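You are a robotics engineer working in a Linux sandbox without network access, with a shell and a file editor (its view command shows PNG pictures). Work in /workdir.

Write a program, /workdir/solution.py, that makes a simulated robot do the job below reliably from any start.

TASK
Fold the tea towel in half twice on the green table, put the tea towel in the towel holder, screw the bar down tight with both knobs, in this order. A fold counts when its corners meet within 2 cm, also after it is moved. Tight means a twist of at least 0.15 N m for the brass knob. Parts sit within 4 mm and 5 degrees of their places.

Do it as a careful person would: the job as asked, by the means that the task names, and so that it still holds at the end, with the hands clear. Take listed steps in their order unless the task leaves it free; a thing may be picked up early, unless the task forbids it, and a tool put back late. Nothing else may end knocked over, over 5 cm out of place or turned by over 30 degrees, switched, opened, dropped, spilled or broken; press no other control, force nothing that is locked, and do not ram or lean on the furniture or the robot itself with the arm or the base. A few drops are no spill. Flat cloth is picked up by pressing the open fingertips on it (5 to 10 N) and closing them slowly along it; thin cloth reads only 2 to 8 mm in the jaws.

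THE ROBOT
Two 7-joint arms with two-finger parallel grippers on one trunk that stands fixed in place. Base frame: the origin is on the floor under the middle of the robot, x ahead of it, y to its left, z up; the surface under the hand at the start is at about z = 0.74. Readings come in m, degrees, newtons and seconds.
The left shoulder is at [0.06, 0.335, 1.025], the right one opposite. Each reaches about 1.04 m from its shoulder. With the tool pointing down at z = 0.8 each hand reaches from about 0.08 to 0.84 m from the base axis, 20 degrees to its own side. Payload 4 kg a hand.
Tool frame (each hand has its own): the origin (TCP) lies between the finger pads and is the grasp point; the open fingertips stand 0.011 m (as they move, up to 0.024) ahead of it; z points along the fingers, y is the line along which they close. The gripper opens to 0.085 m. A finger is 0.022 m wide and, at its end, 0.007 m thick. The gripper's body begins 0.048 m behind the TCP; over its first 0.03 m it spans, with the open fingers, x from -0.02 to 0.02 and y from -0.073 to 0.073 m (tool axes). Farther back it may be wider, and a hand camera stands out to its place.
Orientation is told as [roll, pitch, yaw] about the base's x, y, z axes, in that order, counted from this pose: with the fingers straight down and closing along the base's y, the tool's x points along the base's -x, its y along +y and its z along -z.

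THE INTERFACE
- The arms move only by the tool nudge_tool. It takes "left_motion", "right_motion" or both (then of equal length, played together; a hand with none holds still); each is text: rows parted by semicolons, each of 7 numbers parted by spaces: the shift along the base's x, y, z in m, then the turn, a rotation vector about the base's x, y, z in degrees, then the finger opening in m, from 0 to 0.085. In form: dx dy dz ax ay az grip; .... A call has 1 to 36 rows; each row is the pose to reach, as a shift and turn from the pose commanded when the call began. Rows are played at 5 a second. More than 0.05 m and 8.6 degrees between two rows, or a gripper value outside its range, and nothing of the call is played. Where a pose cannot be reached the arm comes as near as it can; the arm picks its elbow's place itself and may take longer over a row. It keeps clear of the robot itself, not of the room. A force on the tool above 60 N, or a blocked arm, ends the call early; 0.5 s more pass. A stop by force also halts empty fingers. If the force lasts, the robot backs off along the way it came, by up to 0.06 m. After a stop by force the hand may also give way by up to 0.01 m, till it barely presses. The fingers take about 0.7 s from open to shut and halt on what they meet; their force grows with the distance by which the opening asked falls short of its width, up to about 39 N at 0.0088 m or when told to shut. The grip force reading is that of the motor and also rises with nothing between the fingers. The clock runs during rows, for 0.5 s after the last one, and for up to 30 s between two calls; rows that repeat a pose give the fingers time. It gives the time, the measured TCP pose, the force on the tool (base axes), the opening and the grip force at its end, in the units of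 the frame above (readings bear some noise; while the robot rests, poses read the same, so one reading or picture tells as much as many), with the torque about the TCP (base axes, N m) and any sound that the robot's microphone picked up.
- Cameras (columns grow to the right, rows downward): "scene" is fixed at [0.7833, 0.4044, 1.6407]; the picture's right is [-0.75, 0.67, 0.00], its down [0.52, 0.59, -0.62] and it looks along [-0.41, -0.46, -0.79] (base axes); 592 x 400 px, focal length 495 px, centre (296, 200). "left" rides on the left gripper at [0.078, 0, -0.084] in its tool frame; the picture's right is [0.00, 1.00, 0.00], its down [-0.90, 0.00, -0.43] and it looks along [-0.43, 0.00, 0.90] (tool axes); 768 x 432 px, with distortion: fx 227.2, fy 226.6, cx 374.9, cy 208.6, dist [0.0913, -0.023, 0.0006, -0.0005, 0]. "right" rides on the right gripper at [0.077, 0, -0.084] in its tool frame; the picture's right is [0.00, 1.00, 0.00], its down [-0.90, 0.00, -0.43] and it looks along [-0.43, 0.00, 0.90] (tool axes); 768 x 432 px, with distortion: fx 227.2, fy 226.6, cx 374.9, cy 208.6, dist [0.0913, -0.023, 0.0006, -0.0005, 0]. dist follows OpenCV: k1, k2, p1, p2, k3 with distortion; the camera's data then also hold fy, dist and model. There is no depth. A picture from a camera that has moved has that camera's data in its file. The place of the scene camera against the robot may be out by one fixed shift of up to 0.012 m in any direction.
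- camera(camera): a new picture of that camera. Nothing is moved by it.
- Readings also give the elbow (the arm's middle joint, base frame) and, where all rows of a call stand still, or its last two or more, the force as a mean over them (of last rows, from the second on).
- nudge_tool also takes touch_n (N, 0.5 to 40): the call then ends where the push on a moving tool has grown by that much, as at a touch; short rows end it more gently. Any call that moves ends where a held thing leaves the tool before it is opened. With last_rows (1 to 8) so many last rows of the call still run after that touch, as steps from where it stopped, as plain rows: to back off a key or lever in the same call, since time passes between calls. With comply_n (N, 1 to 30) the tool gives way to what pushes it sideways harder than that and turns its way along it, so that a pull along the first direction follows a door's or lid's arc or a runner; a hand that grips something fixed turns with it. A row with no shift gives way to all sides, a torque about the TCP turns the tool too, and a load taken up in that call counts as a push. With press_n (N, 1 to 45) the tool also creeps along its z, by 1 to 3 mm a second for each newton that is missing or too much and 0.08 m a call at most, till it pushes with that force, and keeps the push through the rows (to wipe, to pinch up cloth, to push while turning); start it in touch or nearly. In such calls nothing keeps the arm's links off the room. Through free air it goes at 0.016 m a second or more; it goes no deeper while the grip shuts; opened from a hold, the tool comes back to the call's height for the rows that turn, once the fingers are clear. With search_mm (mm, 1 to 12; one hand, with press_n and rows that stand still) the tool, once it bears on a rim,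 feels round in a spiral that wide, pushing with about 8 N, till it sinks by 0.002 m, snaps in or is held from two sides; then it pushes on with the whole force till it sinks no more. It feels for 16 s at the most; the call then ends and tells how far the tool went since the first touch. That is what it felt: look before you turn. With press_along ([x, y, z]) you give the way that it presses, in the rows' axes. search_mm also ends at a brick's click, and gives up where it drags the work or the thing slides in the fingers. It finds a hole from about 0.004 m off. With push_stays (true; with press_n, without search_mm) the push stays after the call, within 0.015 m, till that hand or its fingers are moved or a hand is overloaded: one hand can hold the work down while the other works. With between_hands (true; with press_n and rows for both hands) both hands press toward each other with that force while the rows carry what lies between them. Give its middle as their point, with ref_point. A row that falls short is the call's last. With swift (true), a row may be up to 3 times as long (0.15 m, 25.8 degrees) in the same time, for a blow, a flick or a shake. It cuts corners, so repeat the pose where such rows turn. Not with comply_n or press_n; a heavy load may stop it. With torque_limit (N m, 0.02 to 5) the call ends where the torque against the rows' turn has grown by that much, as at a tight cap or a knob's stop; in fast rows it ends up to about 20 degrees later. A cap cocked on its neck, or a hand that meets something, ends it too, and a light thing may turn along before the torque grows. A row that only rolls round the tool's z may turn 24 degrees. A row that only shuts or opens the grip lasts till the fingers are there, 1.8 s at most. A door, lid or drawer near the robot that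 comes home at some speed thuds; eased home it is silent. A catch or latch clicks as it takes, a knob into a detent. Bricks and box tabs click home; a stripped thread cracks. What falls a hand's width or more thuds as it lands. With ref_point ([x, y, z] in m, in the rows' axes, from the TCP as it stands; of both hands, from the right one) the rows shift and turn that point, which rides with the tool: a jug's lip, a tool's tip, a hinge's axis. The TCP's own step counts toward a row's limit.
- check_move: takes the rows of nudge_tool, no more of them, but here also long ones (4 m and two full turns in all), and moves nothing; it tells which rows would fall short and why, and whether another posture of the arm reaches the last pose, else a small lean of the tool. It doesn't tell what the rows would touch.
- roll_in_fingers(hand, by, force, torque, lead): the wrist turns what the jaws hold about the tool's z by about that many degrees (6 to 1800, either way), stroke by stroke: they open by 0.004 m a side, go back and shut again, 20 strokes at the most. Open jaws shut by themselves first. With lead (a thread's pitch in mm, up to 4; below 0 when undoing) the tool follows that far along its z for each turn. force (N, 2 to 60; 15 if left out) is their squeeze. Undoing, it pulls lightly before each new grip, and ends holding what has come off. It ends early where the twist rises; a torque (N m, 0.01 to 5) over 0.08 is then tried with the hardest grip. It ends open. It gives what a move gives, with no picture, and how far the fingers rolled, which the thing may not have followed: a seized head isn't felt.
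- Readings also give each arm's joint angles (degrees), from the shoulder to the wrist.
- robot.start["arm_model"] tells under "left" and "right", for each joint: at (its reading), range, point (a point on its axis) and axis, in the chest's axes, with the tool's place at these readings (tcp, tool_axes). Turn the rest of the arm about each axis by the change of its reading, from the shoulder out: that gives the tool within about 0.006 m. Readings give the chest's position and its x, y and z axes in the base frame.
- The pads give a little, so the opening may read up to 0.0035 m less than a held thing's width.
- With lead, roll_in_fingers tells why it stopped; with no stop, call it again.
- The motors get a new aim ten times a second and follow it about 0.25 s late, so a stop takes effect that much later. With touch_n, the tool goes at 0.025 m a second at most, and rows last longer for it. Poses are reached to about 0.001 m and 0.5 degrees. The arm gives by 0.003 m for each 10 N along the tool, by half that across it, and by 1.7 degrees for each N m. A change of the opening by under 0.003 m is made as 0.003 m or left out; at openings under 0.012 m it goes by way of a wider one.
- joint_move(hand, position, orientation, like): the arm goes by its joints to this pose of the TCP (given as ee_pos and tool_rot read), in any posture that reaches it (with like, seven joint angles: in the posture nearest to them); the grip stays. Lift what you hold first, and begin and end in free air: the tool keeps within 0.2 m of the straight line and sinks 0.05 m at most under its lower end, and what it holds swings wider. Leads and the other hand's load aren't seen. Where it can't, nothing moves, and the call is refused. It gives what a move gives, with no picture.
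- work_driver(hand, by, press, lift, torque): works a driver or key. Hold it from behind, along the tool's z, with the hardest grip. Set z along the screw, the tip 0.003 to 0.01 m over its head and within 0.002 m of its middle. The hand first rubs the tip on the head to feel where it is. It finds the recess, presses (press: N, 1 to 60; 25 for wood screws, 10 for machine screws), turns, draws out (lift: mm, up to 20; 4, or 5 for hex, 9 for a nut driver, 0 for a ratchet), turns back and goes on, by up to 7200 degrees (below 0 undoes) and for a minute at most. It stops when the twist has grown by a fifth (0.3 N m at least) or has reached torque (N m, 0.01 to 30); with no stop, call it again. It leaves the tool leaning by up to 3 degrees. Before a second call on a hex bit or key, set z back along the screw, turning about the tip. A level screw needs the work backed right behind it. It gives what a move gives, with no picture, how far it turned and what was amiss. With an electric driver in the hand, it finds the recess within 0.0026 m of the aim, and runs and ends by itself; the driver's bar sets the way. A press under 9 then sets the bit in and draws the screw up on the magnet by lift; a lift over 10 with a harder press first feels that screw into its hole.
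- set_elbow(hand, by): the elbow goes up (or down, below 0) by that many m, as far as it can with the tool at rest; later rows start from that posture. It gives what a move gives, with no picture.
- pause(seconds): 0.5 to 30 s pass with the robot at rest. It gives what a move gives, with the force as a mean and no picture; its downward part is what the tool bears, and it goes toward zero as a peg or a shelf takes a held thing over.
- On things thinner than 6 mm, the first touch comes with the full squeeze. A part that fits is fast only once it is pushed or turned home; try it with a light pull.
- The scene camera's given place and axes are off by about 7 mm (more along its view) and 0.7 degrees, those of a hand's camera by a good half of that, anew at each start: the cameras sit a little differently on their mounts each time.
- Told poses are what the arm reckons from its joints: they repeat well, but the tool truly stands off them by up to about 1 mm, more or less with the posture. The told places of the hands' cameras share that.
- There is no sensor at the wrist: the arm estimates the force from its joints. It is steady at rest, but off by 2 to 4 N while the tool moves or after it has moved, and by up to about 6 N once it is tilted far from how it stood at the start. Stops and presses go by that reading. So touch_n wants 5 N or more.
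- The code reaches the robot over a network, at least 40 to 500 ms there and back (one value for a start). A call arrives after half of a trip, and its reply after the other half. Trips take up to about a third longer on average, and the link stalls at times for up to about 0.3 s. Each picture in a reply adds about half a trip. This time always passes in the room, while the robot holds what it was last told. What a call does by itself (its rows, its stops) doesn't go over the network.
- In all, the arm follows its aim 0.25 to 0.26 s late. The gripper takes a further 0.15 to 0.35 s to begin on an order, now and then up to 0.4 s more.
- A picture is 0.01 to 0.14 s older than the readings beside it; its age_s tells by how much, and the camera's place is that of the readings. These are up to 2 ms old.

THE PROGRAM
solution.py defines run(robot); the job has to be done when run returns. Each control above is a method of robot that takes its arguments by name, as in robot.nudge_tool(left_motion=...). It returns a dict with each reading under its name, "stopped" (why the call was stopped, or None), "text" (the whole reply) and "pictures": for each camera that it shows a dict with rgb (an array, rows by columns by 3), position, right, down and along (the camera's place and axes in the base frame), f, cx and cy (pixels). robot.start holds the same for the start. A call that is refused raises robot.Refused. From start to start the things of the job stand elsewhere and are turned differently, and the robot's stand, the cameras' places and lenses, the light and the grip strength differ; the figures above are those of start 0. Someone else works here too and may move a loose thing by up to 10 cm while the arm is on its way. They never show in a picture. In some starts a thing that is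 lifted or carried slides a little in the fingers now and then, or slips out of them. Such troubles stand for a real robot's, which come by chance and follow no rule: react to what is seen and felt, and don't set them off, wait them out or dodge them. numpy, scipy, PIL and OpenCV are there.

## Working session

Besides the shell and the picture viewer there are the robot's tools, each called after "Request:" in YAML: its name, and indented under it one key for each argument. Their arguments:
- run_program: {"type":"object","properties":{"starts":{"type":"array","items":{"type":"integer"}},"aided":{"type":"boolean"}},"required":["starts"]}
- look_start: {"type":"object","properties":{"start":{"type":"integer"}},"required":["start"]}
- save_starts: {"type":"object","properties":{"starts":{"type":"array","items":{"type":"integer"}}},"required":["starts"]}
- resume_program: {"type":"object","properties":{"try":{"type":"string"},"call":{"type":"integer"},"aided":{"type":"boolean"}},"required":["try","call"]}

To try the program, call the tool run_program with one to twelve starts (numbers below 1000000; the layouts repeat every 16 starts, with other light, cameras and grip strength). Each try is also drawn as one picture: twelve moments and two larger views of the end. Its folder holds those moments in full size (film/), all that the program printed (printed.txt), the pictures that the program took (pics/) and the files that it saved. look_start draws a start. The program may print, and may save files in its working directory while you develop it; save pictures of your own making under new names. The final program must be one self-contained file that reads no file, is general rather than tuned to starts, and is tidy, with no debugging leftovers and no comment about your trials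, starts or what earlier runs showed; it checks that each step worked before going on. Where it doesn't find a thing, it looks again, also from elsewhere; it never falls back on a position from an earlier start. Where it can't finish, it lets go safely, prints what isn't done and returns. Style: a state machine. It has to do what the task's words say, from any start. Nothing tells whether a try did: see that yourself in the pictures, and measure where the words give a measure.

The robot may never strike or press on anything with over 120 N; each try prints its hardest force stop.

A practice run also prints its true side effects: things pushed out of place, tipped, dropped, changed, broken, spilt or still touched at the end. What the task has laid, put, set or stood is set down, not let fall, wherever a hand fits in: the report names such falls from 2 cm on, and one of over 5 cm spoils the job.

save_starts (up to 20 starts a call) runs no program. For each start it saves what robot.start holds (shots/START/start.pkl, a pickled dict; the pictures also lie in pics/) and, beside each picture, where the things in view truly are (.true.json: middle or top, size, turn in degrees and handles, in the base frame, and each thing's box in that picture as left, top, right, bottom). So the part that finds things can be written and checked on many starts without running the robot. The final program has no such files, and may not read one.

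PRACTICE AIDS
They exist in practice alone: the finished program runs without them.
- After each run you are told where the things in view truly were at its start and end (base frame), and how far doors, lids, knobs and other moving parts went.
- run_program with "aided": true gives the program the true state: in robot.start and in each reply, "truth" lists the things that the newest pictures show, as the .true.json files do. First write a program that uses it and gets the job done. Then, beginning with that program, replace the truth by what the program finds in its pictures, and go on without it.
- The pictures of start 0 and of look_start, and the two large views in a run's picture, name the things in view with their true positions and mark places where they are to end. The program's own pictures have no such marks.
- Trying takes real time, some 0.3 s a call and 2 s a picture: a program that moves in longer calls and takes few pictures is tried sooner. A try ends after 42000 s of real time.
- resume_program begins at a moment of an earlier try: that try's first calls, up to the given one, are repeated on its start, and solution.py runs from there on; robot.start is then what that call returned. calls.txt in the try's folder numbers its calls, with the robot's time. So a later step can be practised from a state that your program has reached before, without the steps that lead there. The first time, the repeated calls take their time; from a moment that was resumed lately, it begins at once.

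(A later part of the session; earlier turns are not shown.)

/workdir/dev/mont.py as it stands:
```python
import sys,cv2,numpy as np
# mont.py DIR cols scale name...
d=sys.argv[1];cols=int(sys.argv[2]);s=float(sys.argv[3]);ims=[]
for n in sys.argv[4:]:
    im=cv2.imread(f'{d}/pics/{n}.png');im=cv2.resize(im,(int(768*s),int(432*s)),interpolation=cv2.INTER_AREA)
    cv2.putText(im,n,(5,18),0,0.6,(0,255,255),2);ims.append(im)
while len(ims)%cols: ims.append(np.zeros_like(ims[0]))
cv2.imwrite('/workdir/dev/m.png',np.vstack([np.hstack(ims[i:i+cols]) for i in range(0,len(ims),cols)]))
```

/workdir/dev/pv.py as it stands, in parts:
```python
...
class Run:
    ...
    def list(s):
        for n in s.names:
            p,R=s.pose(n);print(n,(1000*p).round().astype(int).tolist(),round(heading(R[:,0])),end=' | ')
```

View /workdir/dev/m.png

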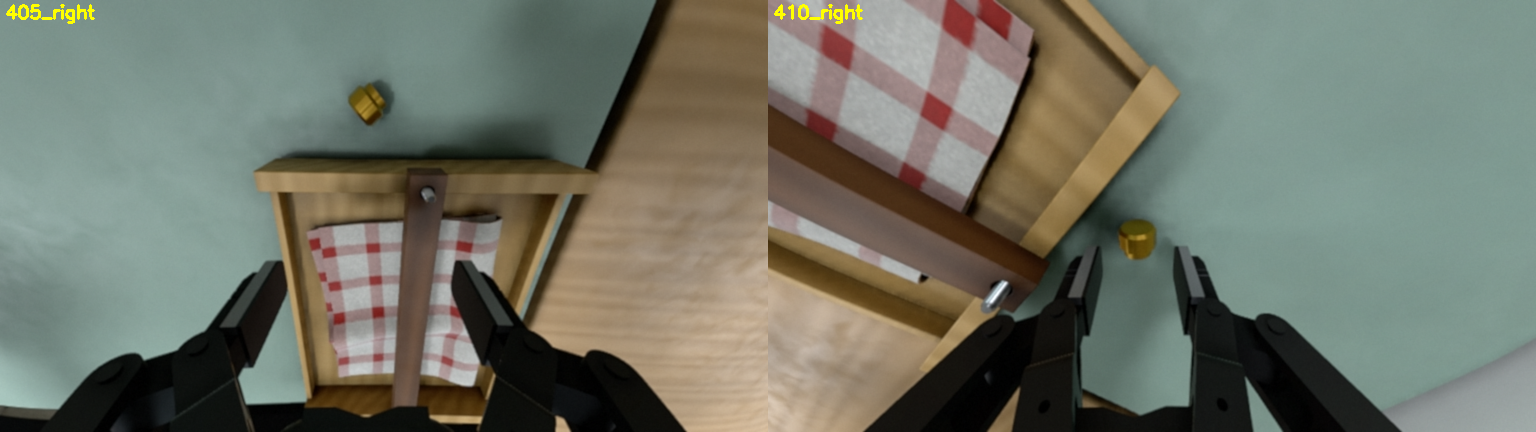

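```bash
cd /workdir; ls runs/054_start219; ls runs/054_start219/pics | sed -n 1,200p | tr '\n' ' '; echo; sed -n 1,5p runs/054_start219/calls.txt; cat dev/cn.py; cat dev/pv.py; cat dev/hv.sh; cat dev/h8.py; cat dev/h9.py
```

```text
calls.txt
film
film.png
pics
printed.txt
solution.py
000_left.json 000_left.png 000_right.json 000_right.png 000_scene.json 000_scene.png 007_left.json 007_left.png 010_right.json 010_right.png 017_left.json 017_left.png 018_right.json 018_right.png 022_left.json 022_left.png 024_right.json 024_right.png 028_left.json 028_left.png 030_right.json 030_right.png 040_left.json 040_left.png 042_right.json 042_right.png 049_left.json 049_left.png 050_right.json 050_right.png 055_left.json 055_left.png 065_left.json 065_left.png 070_right.json 070_right.png 079_right.json 079_right.png 084_left.json 084_left.png 086_right.json 086_right.png 095_left.json 095_left.png 098_left.json 098_left.png 101_right.json 101_right.png 111_left.json 111_left.png 112_right.json 112_right.png 117_left.json 117_left.png 126_left.json 126_left.png 130_right.json 130_right.png 134_right.json 134_right.png 137_right.json 137_right.png 142_right.json 142_right.png 152_left.json 152_left.png 158_left.json 158_left.png 166_right.json 166_right.png 169_right.json 169_right.png 172_right.json 172_right.png 177_right.json 177_right.png 180_right.json 180_right.png 189_right.json 189_right.png 193_right.json 193_right.png 196_right.json 196_right.png 200_right.json 200_right.png 203_right.json 203_right.png 206_right.json 206_right.png 213_left.json 213_left.png 225_right.json 225_right.png 228_right.json 228_right.png 231_right.json 231_right.png 234_right.json 234_right.png 238_right.json 238_right.png 244_left.json 244_left.png 253_right.json 253_right.png 256_right.json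 256_right.png 259_right.json 259_right.png 263_right.json 263_right.png 266_right.json 266_right.png 272_left.json 272_left.png 280_left.json 280_left.png 294_right.json 294_right.png 297_right.json 297_right.png 300_right.json 300_right.png 303_right.json 303_right.png 307_right.json 307_right.png 311_right.json 311_right.png 314_right.json 314_right.png 318_right.json 318_right.png 330_right.json 330_right.png 351_right.json 351_right.png 354_right.json 354_right.png 357_right.json 357_right.png 360_right.json 360_right.png 364_right.json 364_right.png 368_right.json 368_right.png 371_right.json 371_right.png 375_right.json 375_right.png 385_right.json 385_right.png 388_right.json 388_right.png 392_right.json 392_right.png 395_right.json 395_right.png 398_right.json 398_right.png 402_right.json 402_right.png 405_right.json 405_right.png 410_right.json 410_right.png 418_right.json 418_right.png 421_right.json 421_right.png 424_right.json 424_right.png 427_right.json 427_right.png 430_right.json 430_right.png 434_right.json 434_right.png 437_right.json 437_right.png 442_right.json 442_right.png 450_right.json 450_right.png 453_right.json 453_right.png 456_right.json 456_right.png 459_right.json 459_right.png 462_right.json 462_right.png 466_right.json 466_right.png 469_right.json 469_right.png 475_right.json 475_right.png 
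1 9.3 s joint_move
2 18.1 s joint_move
3 20.4 s nudge_tool
4 21.8 s pause
5 22.2 s camera
import sys,glob,os
d=sys.argv[1];calls=[l.split() for l in open(d+'/calls.txt')];cam=[c for c in calls if c[-1]=='camera']
names=[os.path.basename(f)[:-4] for f in sorted(glob.glob(d+'/pics/*.png')) if not os.path.basename(f).startswith('000')]
lo,hi=int(sys.argv[2]),int(sys.argv[3])
print(len(cam),len(names),[(n,c[0]) for n,c in zip(names,cam) if lo<=int(n[:3])<=hi])
# load views from the pics of a clean run
import json,glob,os,numpy as np,cv2
exec(''.join(open(f'/workdir/src/{n}.py').read() for n in ('a_head','b_vis','c_parts','d_arms','e_cloth','f_job')))
CAM_AX=np.array([[0,1,0],[-0.9,0,-0.43],[-0.43,0,0.9]]);CAM_AX=Rotation.from_matrix(CAM_AX).as_matrix()
class Run:
    def __init__(s,d):
        s.d=d;s.lens={h:Lens() for h in HANDS};s.names=[os.path.basename(f)[:-4] for f in sorted(glob.glob(d+'/pics/*.png')) if 'scene' not in f]
    def pic(s,n):
        p=json.load(open(f'{s.d}/pics/{n}.json'));p['rgb']=cv2.imread(f'{s.d}/pics/{n}.png')[...,::-1];return p
    def pose(s,n):
        p=s.pic(n);A=np.array([p['right'],p['down'],p['along']]);R=A.T@CAM_AX
        return np.array(p['position'])-R@np.array([0.0775,0,-0.084]),R
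    def view(s,n,gap=0.085):
        return View(s.pic(n),s.lens[n[4:]],hand_hulls(*s.pose(n),gap))
    def survey(s):
        V={}
        for h in HANDS:
            ns=[n for n in s.names if n.endswith(h)][:4];V[h]=[s.view(n) for n in ns]
            ok=calibrate(V[h]) or calibrate(V[h][1:])
        views=V[LEFT][-3:]+V[RIGHT][-3:];s.flat=t=Towel(Outline(views,WORK_CENTRE,WORK_HALF))
        s.patches={(end,hand):stripes(views,corners[hand],sign*t.forward,-SIDE[hand]*t.left,0.002,0.002+PATCH) for end,corners,sign in (('near',t.near,1),('far',t.far,-1)) for hand in HANDS}
    def list(s):
        for n in s.names:
            p,R=s.pose(n);print(n,(1000*p).round().astype(int).tolist(),round(heading(R[:,0])),end=' | ')
#!/bin/bash
cd /workdir; dev/bh.sh $1 >/dev/null; echo "V = dict($2)" >> solution.py
def experiment(arms, R):
    R.start = dict(R.start); R.start['pictures'] = {h: R.camera(camera=h)['pictures'][h] for h in HANDS}
    job = Job(R)
    for h in HANDS: job.arms.lenses[h].error, job.arms.lenses[h].table = map(np.array, V['lens'][h])
    job.steps_done, job.knobs_on = V.get('done', 5), V.get('on', [-1])
    if 'patch' in V: job.patches['far', RIGHT] = (np.array(V['patch']) / 100).astype(np.float32)
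    tk = Job.take_knob
    def tk2(self, k, o):
        print('take', k.round(3)); r = tk(self, k, o); print('tilt', r); return r
    Job.take_knob = tk2
    class Stop(BaseException): pass
    def stop(self): raise Stop
    setattr(Job, V['stop'], stop)
    job.MOST_TROUBLES = 6; job.survey = getattr(job, V['first'])
    try: job.run()
    except Stop: print('stopped at', V['stop'])
    if R.c is not None: R.say('end')
def experiment(arms, R):
    R.start = dict(R.start); R.start['pictures'] = {h: R.camera(camera=h)['pictures'][h] for h in HANDS}
    job = Job(R); arms = job.arms
    for h in HANDS: arms.lenses[h].error, arms.lenses[h].table = map(np.array, V['lens'][h])
    job.steps_done, job.knobs_on = 5, [-1]
    tk = Job.take_knob
    def tk2(self, k, o):
        print('take', k.round(3)); r = tk(self, k, o); print('tilt', r); return r
    Job.take_knob = tk2
    class Stop(BaseException): pass
    def stop(self, end): raise Stop
    Job.hold_down = stop; job.survey = job.set_knob; job.MOST_TROUBLES = 5
    def fetch():
        try: job.run(); return False
        except Stop: print('== in hand'); return True
    def far(p, extra):
        p = np.array([*p, TABLE + .03]); pose = p, facing(AHEAD), 0.
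        back = overreach(RIGHT, pose)[1]; rot = lean(facing(-back), back, lean_needed(RIGHT, pose) + 4 + extra)
        job.make_room(); arms.travel({RIGHT: (p + .02 * UP, rot, 0.)}); arms.lower({RIGHT: (p - .006 * UP, rot, 0.)}); job.release()
    def wall(p):
        job.set_down(np.array([p[0] + .035, p[1], 0]), facing(AHEAD)); arms.jaws(RIGHT, 0, 0, 0)
        arms.travel({RIGHT: tip_pose(np.array([p[0] + .07, p[1], TABLE + .005]), facing(LEFTWARD * -1))})
        arms.play({RIGHT: [tip_pose(np.array([p[0] + .0195, p[1], TABLE + .005]), facing(LEFTWARD * -1))]}, step=.004)
        arms.move({RIGHT: shifted(arms.pose(RIGHT), .02 * AHEAD)}); arms.rise([RIGHT])
    for f, *a in ((wall, (.676, -.288)), (far, (.87, -.03), 0), (far, (.875, -.1), 38)):
        if not fetch(): return
        print('placing', a); f(*a)
    fetch()
```

```bash
cd /workdir; cat src/b_vis.py
```

```text
# ---------------------------------------------------------------- pictures

def hand_hulls(pos, rot, gap):
    """Corner points of convex pieces that together cover a hand."""
    def piece(*slices):
        return pos + np.array([[x, y, z] for xs, ys, z in slices for x in xs for y in ys]) @ rot.T

    tip, half = reach(gap), gap / 2
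    pieces = [piece(((-0.04, 0.04), (-0.05, 0.05), -0.06), ((-0.05, 0.05), (-0.05, 0.05), -0.3))]
    for s in (-1, 1):
        heel = ((-0.018, 0.018), (s * (half - 0.004), s * (half + 0.024)), tip - 0.04)
        pieces.append(piece(((-0.014, 0.014), (s * (half - 0.003), s * (half + 0.011)), tip + 0.003), heel))
        pieces.append(piece(heel, ((-0.024, 0.024), (s * 0.005, s * 0.075), -0.075)))
    return pieces


class Lens:
    """What is learnt about a hand camera: the error of its mount, and the table's colour in it."""
    SPREAD = np.array([0.003, 0.003, 0.007, 0.005, 0.005, 0.005])

    def __init__(self):
        self.error = np.zeros(6)        # shift and turn
        self.table = None


class View:
    """A picture as redness, blueness and lightness, each counted from the table's, and where it is burnt out."""

    def __init__(self, picture, lens, hulls):
        self.lens, self.hulls = lens, hulls
        self.told_place = np.array(picture['position'], float)
        self.told_axes = Rotation.from_matrix([picture['right'], picture['down'], picture['along']]).as_matrix()
        self.matrix = np.array([[picture['f'], 0, picture['cx']], [0, picture['fy'], picture['cy']], [0, 0, 1]])
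        self.dist = np.array(picture['dist'], float)
        logs = np.log(cv2.GaussianBlur(picture['rgb'].astype(np.float32), (0, 0), 0.6) + 4)
        colour = np.dstack([logs[..., 0] - logs[..., 1], logs[..., 2] - logs[..., 1], logs[..., 1]])
        if lens.table is None:
            lit = colour[:len(colour) // 2].reshape(-1, 3)
            lit = lit[lit[:, 2] > np.percentile(lit[:, 2], 80) - 0.7]
            lens.table = np.median(lit[lit[:, 0] < np.percentile(lit[:, 0], 4) + 0.07], axis=0)
        self.colour = np.dstack([colour - lens.table, (logs > np.log((236, 250, 230))).all(axis=2)]).astype(np.float32)

    @property
    def place(self):
        return self.told_place + self.lens.error[:3] @ self.told_axes

    @property
    def axes(self):
        return Rotation.from_rotvec(self.lens.error[3:]).as_matrix() @ self.told_axes

    def pixels(self, points):
        """Where points show in the picture; far outside it for those that do not."""
        local = ((points - self.place) @ self.axes.T).astype(np.float32)
        depth = np.maximum(local[..., 2], 1e-3)
        x, y = local[..., 0] / depth, local[..., 1] / depth
        k1, k2, p1, p2, _ = self.dist
        r2 = x * x + y * y
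        radial = 1 + r2 * (k1 + r2 * k2)
        u = (x * radial + 2 * p1 * x * y + p2 * (r2 + 2 * x * x)) * self.matrix[0, 0] + self.matrix[0, 2]
        v = (y * radial + 2 * p2 * x * y + p1 * (r2 + 2 * y * y)) * self.matrix[1, 1] + self.matrix[1, 2]
        return np.where(r2 < 2.6, u, -100).astype(np.float32), v.astype(np.float32)

    def undistorted(self, pixels):
        return cv2.undistortPoints(np.reshape(pixels, (-1, 1, 2)), self.matrix, self.dist).reshape(-1, 2)

    def on_plane(self, undistorted, z):
        """Where these rays meet a level plane."""
        rays = np.column_stack([undistorted, np.ones(len(undistorted))]) @ self.axes
        return self.place + rays * ((z - self.place[2]) / rays[:, 2:])

    def red_checks(self):
        """Rays through the middles of the towel's whole dark red checks."""
        red, blue, light, _ = np.moveaxis(self.colour, 2, 0)
        dark_red = (red > 0.52) & (blue > -0.45 * red) & (light + red > -0.9)
        cloth = dark_red | ((red > 0.07) & (blue > -0.1) & (light > -0.7))
        labels, _ = ndimage.label(dark_red)
        found = []
        for number, (rows, columns) in enumerate(ndimage.find_objects(labels), 1):
            box = np.s_[rows.start - 3:rows.stop + 3, columns.start - 3:columns.stop + 3]
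            blob = labels[box] == number
            whole = blob.shape == (rows.stop - rows.start + 6, columns.stop - columns.start + 6)
            if whole and 12 <= blob.sum() <= 900 and cloth[box].mean() > 0.97:
                depth = 1 - np.exp(-red[box])
                weight = np.clip(depth - (0.3 + np.percentile(depth[blob], 80)) / 2 + 0.06, 0, 0.12)
                row, column = ndimage.center_of_mass(weight)
                found.append([columns.start - 3 + column, rows.start - 3 + row])
        return self.undistorted(np.array(found)) if found else np.zeros((0, 2))


def calibrate(views):
    """Fit the error of a camera's mount so that all its views put the red checks in the same places.

    Returns whether they now agree."""
    rays = [view.red_checks() for view in views]

    def checks(errors):
        views[0].lens.error = errors * Lens.SPREAD
        return [view.on_plane(ray, TABLE + 0.001)[:, :2] for view, ray in zip(views, rays)]

    def misfit(errors, pairs):
        spots = checks(errors)
        return np.concatenate([np.einsum('nij,nj->ni', weight, spots[i][a] - spots[j][b]).ravel()
                               for i, j, a, b, weight in pairs] + [1.5 * errors])

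    errors = np.zeros(6)
    for gate, noise in ((0.018, 0.003), (0.007, 0.0008), (0.005, 0.0003)):
        spots, pairs = checks(errors), []
        for i, j in zip(*np.triu_indices(len(views), 1)):
            gaps, nearest = cKDTree(spots[j]).query(spots[i])
            mine = np.flatnonzero(gaps < gate)
            if len(mine) > 3:
                # A wrinkle's height moves a check along the parallax only, so that way counts less.
                slant = [(spots[i][mine] - v.place[:2]) / (v.place[2] - TABLE) for v in (views[i], views[j])]
                size = np.linalg.norm(slant[0] - slant[1], axis=1, keepdims=True) + 1e-9
                way = (slant[0] - slant[1]) / size
                weight = np.stack([way / np.hypot(noise, 0.0008 * size), way[:, ::-1] * [1, -1] / noise], 1)
                pairs.append((i, j, mine, nearest[mine], weight))
        if len(pairs) < len(views) - 1:
            checks(0 * errors)
            return False
        fit = least_squares(misfit, errors, args=(pairs,), loss='cauchy', max_nfev=12)
        errors = fit.x
    checks(errors)
    return np.percentile(np.abs(fit.fun[1:-len(errors):2]), 70) * noise < 0.0008


class Map:
    """Views laid together on a level plane; rows run along `forward`, columns along `across`."""

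    def __init__(self, views, centre, half, forward=AHEAD, across=None, step=0.001):
        self.step = step
        self.frame = np.array([forward, left_of(forward) if across is None else across])
        self.origin = centre - np.asarray(half) @ self.frame
        self.views = views
        self.shape = shape = np.round(2 * np.asarray(half) / step).astype(int) + 1
        grid = self.place(np.moveaxis(np.indices(shape), 0, 2))
        colour = np.zeros((*shape, 4), np.float32)
        slant = np.full(shape, np.inf)
        for view in views:
            u, v = view.pixels(grid)
            rows, columns = view.colour.shape[:2]
            shown = (u > 1) & (u < columns - 2) & (v > 1) & (v < rows - 2) & ~self.behind(view, view.hulls)
            own = np.hypot(grid[..., 0] - view.place[0], grid[..., 1] - view.place[1]) + 0.3 * view.place[2]
            better = shown & (own < slant)
            colour[better] = cv2.remap(view.colour, u, v, cv2.INTER_LINEAR)[better]
            slant[better] = own[better]
        self.seen = np.isfinite(slant)
        self.red, self.blue, self.light, self.burnt = np.moveaxis(colour, 2, 0)

    def place(self, cells):
        return self.origin + (np.asarray(cells, float) * self.step) @ self.frame

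    def cells(self, points):
        return (points - self.origin) @ self.frame.T / self.step

    def fill(self, mask, points):
        corners = np.clip(self.cells(points)[:, ::-1], -20000, 20000).astype(np.int32)
        cv2.fillConvexPoly(mask, cv2.convexHull(corners), 1)

    def behind(self, view, hulls):
        """The part of the plane that these convex bodies hide from a view."""
        mask, eye = np.zeros(self.shape, np.uint8), view.place
        for hull in hulls:
            drop = np.maximum(eye[2] - hull[:, 2:], 0.01)
            self.fill(mask, eye + (hull - eye) * (eye[2] - self.origin[2]) / drop)
        return mask > 0

    def morph(self, mask, operation, radius):
        return morph(mask, operation, radius / self.step)

    def within(self, mask, radius):
        return cv2.distanceTransform((~mask).astype(np.uint8), cv2.DIST_L2, 5) * self.step < radius

    def mean_near(self, values, mask, radius):
        """The values' mean over the masked cells around each cell."""
        size = (2 * int(radius / self.step) + 1,) * 2
        weight = cv2.blur(mask.astype(np.float32), size)
        return cv2.blur(np.where(mask, values, 0).astype(np.float32), size) / np.maximum(weight, 1e-6)

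    def green(self):
        return self.seen & (self.red < 0.08) & (self.blue > -0.3) & (self.light > -1.6)

    def light_wood(self):
        return self.seen & (self.red > 0.18) & (self.blue < -0.14) & (self.blue > -0.95)

    def dark_wood(self):
        return self.seen & (self.red > 0.24) & (self.blue < -0.03) & (self.blue > -0.65 * self.red)

    def brass(self):
        return self.seen & (self.red > 0.15) & (self.blue < -0.62) & (self.light > -1.6)

    def glare(self, pink):
        """Burnt-out cells that may be table: it pales around them, and stripes are missing to one side."""
        burnt, size = self.burnt > 0.5, int(0.06 / self.step)
        paling = self.morph((self.red > 0.03) & (self.red < 0.09), cv2.MORPH_OPEN, 0.002)
        amid = ndimage.maximum_filter1d(pink, size, axis=0) & ndimage.maximum_filter1d(pink, size, axis=1)
        return burnt & self.within(paling, 0.025) & ~amid

    def whites(self):
        """The towel's white squares: pale patches near dark red checks."""
        dark_red = self.seen & (self.red > 0.55) & (self.blue > -0.3 * self.red) & (self.light + self.red > -1.0)
        pale = self.seen & (self.red > 0.08) & (self.red < 0.26) & (self.blue > -0.11) & (self.light > -0.75)
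        return self.morph(pale, cv2.MORPH_OPEN, 0.003) & self.within(self.morph(dark_red, cv2.MORPH_OPEN, 0.002), 0.045)

    def brownness(self, white):
        """How much yellower and darker each cell is than towel cloth of its redness would be."""
        tint = self.blue - self.mean_near(self.blue, white, 0.03)
        shade = self.light + self.red - self.mean_near(self.light + self.red, white, 0.03) + 0.45 * (self.red - 0.15)
        return -tint - 0.15 * np.minimum(shade, 0) - 0.25 * np.maximum(self.red - 0.4, 0)

    def cloth(self, leeway):
        """The towel, as its white squares and the stripes around them, and where glare leaves that open."""
        white = self.whites()
        core = self.morph(white, cv2.MORPH_CLOSE, 0.012)
        striped = self.seen & self.within(core, 0.026) & (self.red > 0.08) & (self.brownness(white) < leeway)
        glare = self.glare(striped & (self.red > 0.18))
        mask = self.morph((core | striped) & ~glare, cv2.MORPH_CLOSE, 0.002)
        return ndimage.binary_fill_holes(self.morph(mask, cv2.MORPH_OPEN, 0.002)), glare

    def foreign(self):
        """What is neither table nor towel."""
        white = self.whites()
        other = ~self.within(white, 0.026) | (self.brownness(white) > 0.09)
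        return self.morph(self.seen & (self.red > 0.22) & other, cv2.MORPH_OPEN, 0.004)


# ---------------------------------------------------------------- the towel

class Outline:
    """The rim of the towel as far as the views show it."""

    def __init__(self, views, centre, half, in_tray=False):
        plan = Map(views, centre, half)
        cloth, glare = plan.cloth(0.19 if in_tray else 0.075)
        labels, _ = ndimage.label(cloth)
        sizes = np.bincount(labels.ravel(), minlength=2)[1:]
        if sizes.max() * plan.step ** 2 < 0.004:
            raise Trouble('the towel is not in view')
        self.views, self.plan, self.mask = views, plan, labels == 1 + sizes.argmax()
        rim = self.mask & ~ndimage.binary_erosion(self.mask)
        clear = ndimage.binary_erosion(plan.seen & ~glare, iterations=4)
        self.points, self.clear = plan.place(np.argwhere(rim)), clear[rim]

    def profile(self, near, outward, start, end):
        """The outermost rim points in strips along an edge, as (along, outward) from a point."""
        along, out = (self.points - near) @ left_of(outward), (self.points - near) @ outward
        found = []
        for low in np.arange(min(start, end), max(start, end), 0.003):
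            strip = np.flatnonzero((along >= low) & (along < low + 0.003) & (np.abs(out) < 0.05))
            if len(strip) and self.clear[strip[out[strip].argmax()]]:
                outer = strip[out[strip] > out[strip].max() - 0.002]
                found.append([along[outer].mean(), out[outer].mean()])
        if len(found) < max(4, abs(end - start) / 0.003 / 3):
            raise Trouble('an edge of the towel is hidden')
        return np.array(found)

    def edge(self, near, outward, start=-0.012, end=0.012):
        """The point of an edge that lies outward or inward of a point, and the edge's outward direction."""
        along, out = self.profile(near, outward, start, end).T
        slope = theilslopes(out, along)[0]
        return near + outward * np.median(out - slope * along), unit(outward - slope * left_of(outward))

    def corner(self, one, other):
        """The corner between the edges that face these two ways."""
        best = (self.points @ (one + other)).argmax()
        if not self.clear[best]:
            raise Trouble('a corner of the towel is hidden')
        rough, normals, offsets = self.points[best], [UP], [self.points[best][2]]
        for outward, beside in ((one, other), (other, one)):
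            inward = -np.sign(beside @ left_of(outward))
            point, normal = self.edge(rough, outward, 0.005 * inward, 0.055 * inward)
            normals.append(normal)
            offsets.append(normal @ point)
        return np.linalg.solve(normals, offsets)

    def forward(self):
        """The direction of those edges that run most nearly away from the robot."""
        angle = cv2.minAreaRect((1000 * self.points[:, :2]).astype(np.float32))[2]
        return turn(UP, (angle + 45) % 90 - 45) @ AHEAD


class Towel:
    """The outer corners of the towel as it lies, flat or folded."""

    def __init__(self, outline):
        self.outline = outline
        forward = outline.forward()
        self.near = {hand: outline.corner(-forward, SIDE[hand] * left_of(forward)) for hand in HANDS}
        self.far = {hand: outline.corner(forward, SIDE[hand] * left_of(forward)) for hand in HANDS}
        along = sum(self.far[hand] - self.near[hand] for hand in HANDS) / 2
        self.forward, self.length = unit(along), np.linalg.norm(along)
        self.left = left_of(self.forward)
        self.width = sum(ends[LEFT] - ends[RIGHT] for ends in (self.near, self.far)) @ self.left / 2
        self.corners = np.array([self.near[RIGHT], self.far[RIGHT], self.far[LEFT], self.near[LEFT]])
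        self.centre = self.corners.mean(axis=0)

    def clearance(self, point):
        """How far a point lies outside the towel."""
        rim = (1000 * self.corners[:, :2]).astype(np.float32)
        return -cv2.pointPolygonTest(rim, (1000 * point[0], 1000 * point[1]), True) / 1000


PATCH = 0.046               # the side of the piece of pattern by which a corner is known
REPEAT = 0.039              # from one check to the next


def stripes(views, corner, lengthwise, crosswise, start, end):
    """The redness of the cloth from a corner inward."""
    middle, half = (start + end) / 2, (end - start) / 2
    plan = Map(views, corner + middle * (lengthwise + crosswise), (half, half), lengthwise, crosswise)
    return np.clip(plan.red, 0.12, 0.6)


def top_corner(views, patch, outer, lengthwise, crosswise):
    """Where the top layer's own corner lies, by the pattern seen at that corner of the flat towel."""
    start, peaks = -0.005, []
    for angle in range(-21, 22, 3):
        axes = np.array([lengthwise, crosswise]) @ turn(UP, angle).T
        score = cv2.matchTemplate(stripes(views, outer, *axes, start, 0.1), patch, cv2.TM_CCOEFF_NORMED)
        for cell in 1 + np.argwhere(((score == ndimage.maximum_filter(score, 15)) & (score > 0.4))[1:, 1:]):
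            peaks.append((score[tuple(cell)], outer + (start - 0.002 + 0.001 * cell) @ axes, axes))
    if not peaks:
        raise Trouble('the top corner of the towel cannot be made out')
    best = max(peaks, key=lambda peak: peak[0])

    def on_top(score, spot, axes):
        """A match that is out of step with the best one lies on a lower layer, unless it is nearly as good."""
        steps = (axes + best[2]) / 2 @ (spot - best[1]) / REPEAT
        return score > best[0] * min(0.93, 0.75 + 0.6 * np.linalg.norm(steps - steps.round()))

    # The pattern repeats, so of the matches on the top layer the outermost is the corner.
    good = [peak for peak in peaks if on_top(*peak)]
    outermost = min(good, key=lambda peak: (peak[1] - outer) @ (lengthwise + crosswise))[1]
    return max((peak for peak in good if distance(peak[1], outermost) < 0.015), key=lambda peak: peak[0])[1]
```

```bash
cd /workdir; cat src/c_parts.py; sed -n 1,89p src/e_cloth.py
```

```text
# ---------------------------------------------------------------- the rigid parts

class Part:
    """Where a long part lies: its middle and the direction of its length."""

    def __init__(self, near_end, far_end):
        self.centre = (near_end + far_end) / 2
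        self.forward = unit(level(far_end - near_end))
        self.left = left_of(self.forward)
        self.span = distance(near_end, far_end)

    def at(self, forward=0.0, left=0.0, z=TABLE):
        return level(self.centre + forward * self.forward + left * self.left, z)

    def local(self, point):
        return np.array([self.forward, self.left]) @ (point - self.centre)

    def outside(self, point, length=HOLDER_LENGTH, width=HOLDER_WIDTH):
        """How far a point lies outside an oblong about the middle."""
        return (np.abs(self.local(point)) - (length / 2, width / 2)).max()


def blobs(plan, mask, smallest, largest):
    """The middles and cells of the mask's roundish pieces whose width lies in a range."""
    labels, _ = ndimage.label(mask)
    for number, box in enumerate(ndimage.find_objects(labels), 1):
        cells = np.argwhere(labels[box] == number) + [box[0].start, box[1].start]
        if smallest < 2 * plan.step * np.sqrt(len(cells) / np.pi) < largest:
            narrow, long = np.linalg.eigvalsh(np.cov(cells.T))
            if long < 4 * narrow:
                yield plan.place(cells.mean(axis=0)), cells


def holes(plan):
    """Black spots of the size of the bar's holes, in brown wood."""
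    light = plan.light + plan.red
    around = cv2.morphologyEx(np.where(plan.seen, light, -3), cv2.MORPH_CLOSE, disc(0.006 / plan.step))
    darker = np.where(plan.seen, around - light, 0)
    black = darker > np.maximum(0.35, 0.5 * ndimage.maximum_filter(darker, int(0.008 / plan.step)))
    brown = plan.mean_near(plan.red > 0.2, plan.seen & (darker < 0.2), 0.007)
    return [spot for spot, cells in blobs(plan, black, 0.004, 0.011) if brown[tuple(cells.T)].mean() > 0.75]


def crossing(eye, spot, other_eye, other_spot):
    """The point that two cameras see in these directions, or None if the rays miss each other."""
    ray, other_ray = unit(spot - eye), unit(other_spot - other_eye)
    (far, other_far), *_ = np.linalg.lstsq(np.column_stack([ray, -other_ray]), other_eye - eye, rcond=None)
    point, other_point = eye + far * ray, other_eye + other_far * other_ray
    return (point + other_point) / 2 if np.linalg.norm(point - other_point) < 0.003 else None


def find_bar(views, centre, half):
    """The bar, by two holes that show in two views and the dark wood between them, or None."""
    sights = [[(view.place, spot) for spot in holes(Map([view], level(centre, TABLE + 0.03), half))] for view in views]
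    points = [crossing(*sight, *other) for sight in sights[0] for others in sights[1:] for other in others]
    points = sorted((p for p in points if p is not None and 0.006 < p[2] - TABLE < 0.09), key=lambda p: p[0])
    best = 0.7, None
    for near, far in combinations(points, 2):
        misfit = abs(np.linalg.norm(far - near) - STUD_SPAN)
        if misfit < 0.008:
            plan = Map(views[:2], (near + far) / 2, (STUD_SPAN / 2 - 0.015, 0.003), unit(far - near), left_of(unit(far - near)))
            wooden = plan.seen & (plan.red > 0.2) & (plan.blue > -0.62) & (plan.blue < 0.03)
            share = wooden.sum() / max(plan.seen.sum(), plan.seen.size / 3) - 10 * misfit
            if share > best[0]:
                best = share, (near, far)
    return best[1]


def holes_near(view, expected):
    """The directions in which the holes nearest to these points show, or None."""
    spots = holes(Map([view], np.mean(expected, axis=0), (0.22, 0.22)))
    rays = []
    for point in expected:
        seen = [view.place + (spot - view.place) * (point - view.place)[2] / (spot - view.place)[2] for spot in spots]
        nearest = min(seen, key=lambda spot: distance(spot, point), default=None)
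        if nearest is None or distance(nearest, point) > 0.045:
            return None
        rays.append(nearest)
    return np.array(rays)


def knob_mask(plan, holder):
    """Where knobs show. Off the holder there is no light wood, so there the pale glare on a knob counts too."""
    brass, outside = plan.brass(), np.zeros(plan.shape, bool)
    if holder:
        box = np.array([holder.at(x * HOLDER_LENGTH / 2, y * HOLDER_WIDTH / 2, TABLE + z * END_WALL)
                        for x in (-1, 1) for y in (-1, 1) for z in (0, 1)])
        inside = np.any([plan.behind(view, [box]) for view in plan.views], axis=0)
        outside = ~plan.within(inside, 0.002)
        glare = ((plan.red - plan.blue > 0.45) | (plan.red > 0.1) & (plan.light > 0.1)) & ~plan.dark_wood()
        glare &= outside & plan.within(brass & outside, 0.02) & ~plan.within(plan.whites(), 0.026)
        brass = brass & (inside | outside) | glare
    body = plan.morph(ndimage.binary_fill_holes(brass), cv2.MORPH_OPEN, 0.005)

    # Two knobs that touch are cut apart midway between their thickest places.
    labels, _ = ndimage.label(body)
    pair = outside & body & (np.bincount(labels.ravel())[labels] * plan.step ** 2 < 0.0015)
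    depth = ndimage.distance_transform_edt(pair) * plan.step
    peaks = (depth > 0.007) & (depth == ndimage.maximum_filter(depth, int(0.015 / plan.step)))
    cores, _ = ndimage.label(plan.within(peaks, 0.006))
    owner = cores[tuple(ndimage.distance_transform_edt(cores == 0, return_distances=False, return_indices=True))]
    return body & ~(pair & (ndimage.maximum_filter(owner, 3) > owner))


def find_knobs(views, centre, half, base=TABLE, holder=None):
    """The middles of the brass knobs that stand on a level."""
    def stands_out(spot, cells):
        """Wood in the shade can look like brass, but it is redder and much like the wood around it."""
        blob = np.zeros(plan.shape, bool)
        blob[tuple(cells.T)] = True
        ring = plan.seen & plan.within(blob, 0.008) & ~plan.within(blob, 0.003)
        if holder and holder.outside(spot) > 0.008 and plan.green()[ring].mean() > 0.5:
            return True
        return np.median(plan.blue[ring]) - np.median(plan.blue[blob]) > 2.5 * np.median(plan.red[blob]) - 0.25

    plan = Map(views, level(centre, base + KNOB_HEIGHT / 2), half)
    clear = ndimage.binary_erosion(plan.seen, iterations=2)
    return [spot for spot, cells in blobs(plan, knob_mask(plan, holder), 0.019, 0.038)
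            if clear[tuple(cells.T)].all() and stands_out(spot, cells)]


def knob_lie(view, knob, holder):
    """How far the top of a knob is tilted from straight up, and toward where, by its outline seen from above."""
    plan = Map([view], knob, (0.035, 0.035), step=0.0005)
    labels, _ = ndimage.label(knob_mask(plan, holder))
    body = (labels == labels[tuple(np.array(labels.shape) // 2)]) & (labels > 0)
    if not body.any():
        raise Trouble('the knob cannot be made out')
    ways = np.array([turn(UP, angle) @ AHEAD for angle in range(0, 360, 10)])
    extents = (plan.place(np.argwhere(body)) @ ways.T).max(axis=0)
    rims = np.concatenate([radius * ways + (height - KNOB_HEIGHT / 2) * UP for radius, height in KNOB_RIMS])

    def misfit(lie):
        """What is left of the difference in outline after a shift and an even swelling."""
        rays = knob + rims @ lean(np.eye(3), lie[1], lie[0]).T - view.place
        outline = view.place + rays * (knob - view.place)[2] / rays[:, 2:]
        return np.linalg.lstsq(ways + UP, extents - (outline @ ways.T).max(axis=0), rcond=None)[1][0]

    tilt, toward = min(((tilt, way) for tilt in KNOB_TILTS for way in ways), key=misfit)
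    light = (plan.light + plan.red)[ndimage.binary_erosion(body, iterations=10)]
    hole_shows = light.size and np.mean(light < np.percentile(light, 75) - 0.6) > 0.08
    return 180 if hole_shows and not tilt else tilt, toward


def find_oblong(plan, contrast, length, width, least):
    """The oblong of this size along whose rim the contrast most exceeds that around it, or None."""
    depth = ndimage.distance_transform_edt(np.pad(np.ones((int(length / plan.step), int(width / plan.step))), 6))
    rim, ring = (depth > 0) & (depth < 7), depth == 0
    template = (rim / rim.sum() - ring / ring.sum()).astype(np.float32)
    middle, best = (np.array(contrast.shape) - 1) / 2, (least, None)
    for angle in np.arange(-45, 45.1, 1.5):
        warp = cv2.getRotationMatrix2D(tuple(middle[::-1]), -angle, 1)
        turned = cv2.warpAffine(contrast.astype(np.float32), warp, contrast.shape[::-1])
        _, score, _, corner = cv2.minMaxLoc(cv2.matchTemplate(turned, template, cv2.TM_CCORR))
        if score > best[0]:
            cell = np.array(corner) + (np.array(template.shape[::-1]) - 1) / 2
            spot = plan.place((cv2.invertAffineTransform(warp) @ [*cell, 1])[::-1])
            half = turn(UP, angle) @ AHEAD * length / 2
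            best = score, Part(spot - half, spot + half)
    return best[1]


def find_holder(views, centre, half):
    """The holder, by the light wood along its rim and the table around it, or None."""
    plan = Map(views, level(centre, TABLE + 0.7 * END_WALL), half, step=0.002)
    return find_oblong(plan, (1.0 * plan.light_wood() - plan.green()) / 2, HOLDER_LENGTH, HOLDER_WIDTH, 0.3)


def find_bar_by_shape(views, centre, half):
    """The bar, however it lies, as a strip of dark wood, or None."""
    plan = Map(views, level(centre, TABLE + BAR_WIDTH), half, step=0.002)
    return find_oblong(plan, plan.dark_wood(), BAR_LENGTH, BAR_HEIGHT, 0.45)


def find_stud(view, near, base):
    """The steel stud that stands on wood near a point, seen from above, or None."""
    plan = Map([view], level(near, (base + TABLE + STUD_TOP) / 2), (0.024, 0.024), step=0.00025)
    wood = plan.seen & (plan.red > 0.24)
    if wood.mean() < 0.1:
        return None
    woodiness = np.clip((plan.red - 0.12) / (np.median(plan.red[wood]) - 0.12), 0, 0.9)
    radius = plan.step * np.hypot(*np.mgrid[-22:23, -22:23])
    spot, ring = radius < 0.0026, (radius > 0.0036) & (radius < 0.0054)
    score = cv2.filter2D(woodiness, -1, ring / ring.sum() - spot / spot.sum())
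    score *= plan.mean_near(plan.red, plan.seen, 0.0012) > 0.05
    score *= ndimage.binary_erosion(plan.seen, iterations=22)
    if score.max() < 0.35:
        return None
    labels, _ = ndimage.label(score > 0.7 * score.max())
    return plan.place(ndimage.center_of_mass(labels == labels.flat[score.argmax()]))


# ---------------------------------------------------------------- handling cloth

class Pinch:
    """A way to take cloth at an edge: the inner fingertip pins it, the outer one sweeps the edge up against it."""

    def __init__(self, thickness, force, most_lean, spare, least_gap):
        self.thickness, self.force, self.most_lean = thickness, force, most_lean
        self.spare, self.least_gap = spare, least_gap

    def pose(self, pin, inward, rot, gap):
        """The pose with the inner fingertip at the pin and the outer one beside the cloth, lower by its thickness."""
        tilt = min(self.most_lean, np.degrees(np.arcsin(min(1, self.thickness / (gap + 0.007)))))
        rot = lean(rot, -inward, tilt)
        outward = -rot[:, 1] * np.sign(rot[:, 1] @ inward)
        return pin + outward * gap / 2 - rot[:, 2] * reach(gap), rot, gap

    def sweep(self, arms, hand, inward, rot, gaps):
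        """Poses for these openings that keep the inner fingertip where it is."""
        pos, now = arms.pos(hand), arms.rot(hand)
        start = self.pose(0, inward, rot, gaps[0])
        poses = [self.pose(0, inward, rot, max(gap, 0.006)) for gap in gaps[1:]]
        return [(pos + p - start[0], r @ start[1].T @ now, g) for p, r, g in poses]

    def take(self, arms, edges, depths, inward, rots, base=TABLE):
        """Pinch the cloth, each hand at a depth inside its point of the edge."""
        starts = {hand: self.pose(level(edge + depths[hand] * inward, base + self.thickness), inward, rots[hand],
                                  depths[hand] + self.spare) for hand, edge in edges.items()}
        arms.move({hand: shifted(pose, 0.025 * UP) for hand, pose in starts.items()}, step=0.03)
        if arms.lower({hand: shifted(pose, 0.003 * UP) for hand, pose in starts.items()}, force=9):
            if any(arms.pos(hand)[2] > pose[0][2] + 0.009 for hand, pose in starts.items()):
                raise Trouble('something lies under the fingers')
        arms.press(edges, self.force)
        gaps = {hand: pose[2] for hand, pose in starts.items()}
        for _ in range(3):
            count = max(2, round(max(gaps.values()) / 0.004))
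            paths = {}
            for hand, gap in gaps.items():
                # The jaws answer later than the arm, so their orders run ahead of it.
                steps = np.arange(2 * count + 4)
                sweep = self.sweep(arms, hand, inward, rots[hand], gap * np.maximum(1 - steps / 2 / count, 0))
                orders = gap * np.maximum(1 - (steps[1:] // 2 + 1) / count, 0)
                paths[hand] = [shifted(pose, 0, order) for pose, order in zip(sweep, orders)]
            stopped = arms.play(paths)
            gaps = {hand: arms.gap(hand) for hand in edges}
            if not stopped:
                break
        if not all(self.least_gap < gap < 0.018 for gap in gaps.values()):
            lay_back(arms, {hand: arms.tip(hand) for hand in edges}, inward, rots)
            raise Trouble('the fingers did not get the cloth')


def lay_back(arms, pins, inward, rots):
    """Let a pinched edge go a little above its place, with the fingers pointing outward so that it springs flat."""
    def poses(gap, back=0.0):
        return {hand: [tip_pose(pin + (0.02 + back) * UP + (back - 0.006) * inward, rots[hand], inward, 25, gap)]
                for hand, pin in pins.items()}

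    arms.play(poses(0.0), step=0.012)
    for gap, back in (0.05, 0.0), (0.05, 0.0), (0.05, 0.05):
        arms.play(poses(gap, back), step=0.02)
    arms.play({hand: [tip_pose(pin + 0.09 * UP + 0.044 * inward, rots[hand], gap=0.05)] for hand, pin in pins.items()})


def lay_path(start, end, toward, rot, tilt, count):
    """Bring a held edge forward and down, the wrist leaning ahead more and more."""
    forward = (end - start) @ toward * toward
    return [tip_pose(start + (end - start - forward) * t + forward * (1 - (1 - t) ** 1.25), rot, toward, tilt * t)
            for t in shares(count)]


def slip_off_path(tip, toward, rot, tilt, gap, sweep, rise):
    """Open a little, slide the lower finger out from under the edge and come upright."""
    def height(opening, angle):
        return UP * opening / 2 * np.sin(np.radians(angle))

    path = [tip_pose(tip + height(g, tilt), rot, toward, tilt, g) for g in (0.012, 0.018, gap, gap)]
    path += [tip_pose(tip + toward * sweep * t + UP * rise * t + height(gap, tilt * (1 - t)),
                      rot, toward, tilt * (1 - t), gap) for t in shares(6)]
    return path + [tip_pose(tip + toward * sweep + UP * z, rot, gap=gap) for z in (0.015, 0.04, 0.07, 0.1)]


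def brush_off_path(tip, toward, rot, tilt, gap=0.034):
    """Open with the lower finger at rest; the upper one then passes low ahead and tips the rolled edge over."""
    back = UP * np.sin(np.radians(tilt)) - toward * np.cos(np.radians(tilt))
    path = [tip_pose(tip + back * (g - 0.006) / 2, rot, toward, tilt, g) for g in (0.014, 0.022, gap, gap, gap)]
    opened, end = tip + back * (gap - 0.006) / 2, tip + 0.045 * toward + 0.008 * UP
    path += [tip_pose(opened + (end - opened) * t, rot, toward, tilt * max(0, 1 - 1.6 * t), gap) for t in shares(8)]
    return path + [tip_pose(end + UP * z, rot, gap=gap) for z in (0.015, 0.04, 0.07, 0.1)]
```

```bash
cd /workdir; for d in runs/054_start2*; do echo "== $d"; grep -v "^After" $d/printed.txt | uniq -c | cut -c1-150; done; python3 - <<'E'
exec(open('dev/pv.py').read())
r=Run('runs/054_start219'); r.names=[n for n in r.names if 300<=int(n[:3])<=412]; r.list()
E
echo; python3 dev/cn.py runs/054_start219 300 412; sed -n 325,375p runs/054_start219/calls.txt | tr '\n' ';'
```

```text
== runs/054_start212
      1 The job is done.
== runs/054_start213
      1 The job is done.
== runs/054_start214
      1 lay_bar: stopped in row 3 (right hand): the held thing left the tool; the commanded pose is now the measured one
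      1 The job is done.
== runs/054_start215
      1 The job is done.
== runs/054_start216
      1 lay_bar: stopped in row 4 (right hand): the held thing left the tool; the commanded pose is now the measured one
      1 set_knob: stopped in row 3 (right hand): the held thing left the tool; the commanded pose is now the measured one
      1 The job is done.
== runs/054_start217
      1 set_knob: the knob has moved
      1 The job is done.
== runs/054_start218
      1 The job is done.
== runs/054_start219
      1 lay_bar: stopped in row 3 (right hand): the held thing left the tool; the commanded pose is now the measured one
      1 lay_bar: the bar has moved
      1 set_knob: stopped (right hand): the held thing left the tool; the commanded pose is now the measured one
     17 set_knob: the fingers met something on the way down
      1 Not done: tighten the second knob
== runs/054_start220
      1 The job is done.
== runs/054_start221
      1 set_knob: the knob did not go onto the stud
      1 The job is done.
== runs/054_start222
      1 The job is done.
== runs/054_start223
      1 set_knob: the knob has moved
      1 The job is done.
300_right [652, -188, 856] -90 | 303_right [517, -187, 911] -90 | 307_right [697, -197, 961] -90 | 311_right [625, -130, 856] 0 | 314_right [626, -131, 841] 0 | 318_right [703, -132, 792] 0 | 330_right [374, -188, 856] -90 | 351_right [530, -242, 961] -90 | 354_right [369, -188, 856] -90 | 357_right [652, -188, 856] -90 | 360_right [517, -187, 911] -90 | 364_right [697, -198, 961] -90 | 368_right [650, -229, 856] 0 | 371_right [650, -230, 842] 0 | 375_right [728, -230, 792] 0 | 385_right [530, -242, 961] -90 | 388_right [369, -189, 856] -90 | 392_right [652, -189, 857] -90 | 395_right [517, -187, 910] -90 | 398_right [697, -197, 962] -90 |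 402_right [626, -230, 856] 0 | 405_right [627, -232, 841] 0 | 410_right [706, -231, 793] 130 | 
209 209 [('300_right', '260'), ('303_right', '263'), ('307_right', '266'), ('311_right', '270'), ('314_right', '273'), ('318_right', '277'), ('330_right', '288'), ('351_right', '306'), ('354_right', '309'), ('357_right', '312'), ('360_right', '315'), ('364_right', '318'), ('368_right', '322'), ('371_right', '325'), ('375_right', '329'), ('385_right', '339'), ('388_right', '342'), ('392_right', '345'), ('395_right', '348'), ('398_right', '351'), ('402_right', '355'), ('405_right', '358'), ('410_right', '363')]
325 846.3 s camera;326 847.7 s nudge_tool;327 849.4 s nudge_tool;328 850.8 s pause;329 851.2 s camera;330 853.3 s nudge_tool;331 856.0 s nudge_tool;332 857.6 s nudge_tool;333 861.4 s joint_move;334 862.8 s pause;335 863.9 s nudge_tool;336 866.9 s joint_move;337 869.0 s nudge_tool;338 870.4 s pause;339 870.9 s camera;340 873.4 s nudge_tool;341 874.8 s pause;342 875.4 s camera;343 877.9 s nudge_tool;344 879.4 s pause;345 879.7 s camera;346 881.8 s nudge_tool;347 883.2 s pause;348 883.7 s camera;349 885.8 s nudge_tool;350 887.2 s pause;351 887.6 s camera;352 893.8 s joint_move;353 895.3 s nudge_tool;354 896.7 s pause;355 897.1 s camera;356 898.6 s nudge_tool;357 900.0 s pause;358 900.4 s camera;359 901.8 s nudge_tool;360 908.8 s joint_move;361 910.5 s nudge_tool;362 911.9 s pause;363 912.3 s camera;364 914.6 s nudge_tool;365 916.1 s pause;366 917.7 s nudge_tool;367 929.3 s joint_move;368 931.4 s nudge_tool;369 932.8 s pause;370 933.2 s camera;371 935.9 s nudge_tool;372 937.2 s pause;373 937.6 s camera;374 940.4 s nudge_tool;375 941.9 s pause;
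```

```bash
cd /workdir; python3 - <<'E'
exec(open('dev/pv.py').read())
r=Run('runs/054_start221'); r.names=[n for n in r.names if 270<=int(n[:3])<=400]; r.list()
E
echo; python3 dev/mont.py runs/054_start221 2 1 329_right 341_right 352_right 2>&1 | tail -1; ls runs/054_start221/pics | grep png | tail -32 | tr '\n' ' '
```

```text
271_right [759, -137, 792] 0 | 283_right [373, -185, 856] -90 | 305_right [530, -241, 961] -90 | 308_right [369, -185, 856] -90 | 311_right [652, -184, 856] -90 | 314_right [517, -184, 910] -90 | 318_right [696, -194, 961] -90 | 322_right [626, -205, 856] 0 | 325_right [626, -207, 841] 0 | 329_right [705, -206, 793] 0 | 341_right [658, -184, 856] -90 | 352_right [647, -263, 911] 0 | 361_right [531, -242, 961] -90 | 364_right [367, -186, 856] -90 | 367_right [651, -194, 856] -90 | 370_right [514, -191, 911] -90 | 373_right [692, -207, 961] -90 | 377_right [650, -263, 855] 0 | 381_right [649, -264, 842] 0 | 385_right [727, -263, 792] 0 | 396_right [655, -196, 856] -90 | 
212_right.png 216_right.png 222_left.png 230_left.png 247_right.png 250_right.png 253_right.png 256_right.png 259_right.png 264_right.png 267_right.png 271_right.png 283_right.png 305_right.png 308_right.png 311_right.png 314_right.png 318_right.png 322_right.png 325_right.png 329_right.png 341_right.png 352_right.png 361_right.png 364_right.png 367_right.png 370_right.png 373_right.png 377_right.png 381_right.png 385_right.png 396_right.png 
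```

```bash
cd /workdir; python3 dev/mont.py runs/054_start221 2 1 329_right 341_right 352_right 367_right; python3 dev/cn.py runs/054_start221 320 400; sed -n 283,312p runs/054_start221/calls.txt | tr '\n' ';'
```

```text
74 74 [('322_right', '279'), ('325_right', '282'), ('329_right', '286'), ('341_right', '297'), ('352_right', '308'), ('361_right', '316'), ('364_right', '319'), ('367_right', '322'), ('370_right', '325'), ('373_right', '328'), ('377_right', '332'), ('381_right', '335'), ('385_right', '339'), ('396_right', '350')]
283 733.9 s nudge_tool;284 735.7 s nudge_tool;285 737.0 s pause;286 737.3 s camera;287 739.5 s nudge_tool;288 742.0 s nudge_tool;289 743.4 s nudge_tool;290 748.7 s joint_move;291 749.9 s nudge_tool;292 753.7 s nudge_tool;293 755.5 s nudge_tool;294 757.7 s nudge_tool;295 758.7 s nudge_tool;296 760.0 s pause;297 760.3 s camera;298 762.3 s nudge_tool;299 764.0 s nudge_tool;300 777.8 s nudge_tool;301 779.1 s pause;302 780.4 s nudge_tool;303 781.4 s nudge_tool;304 785.1 s nudge_tool;305 789.9 s joint_move;306 791.1 s nudge_tool;307 792.4 s pause;308 792.7 s camera;309 794.7 s nudge_tool;310 796.7 s nudge_tool;311 799.0 s nudge_tool;312 800.6 s nudge_tool;
```

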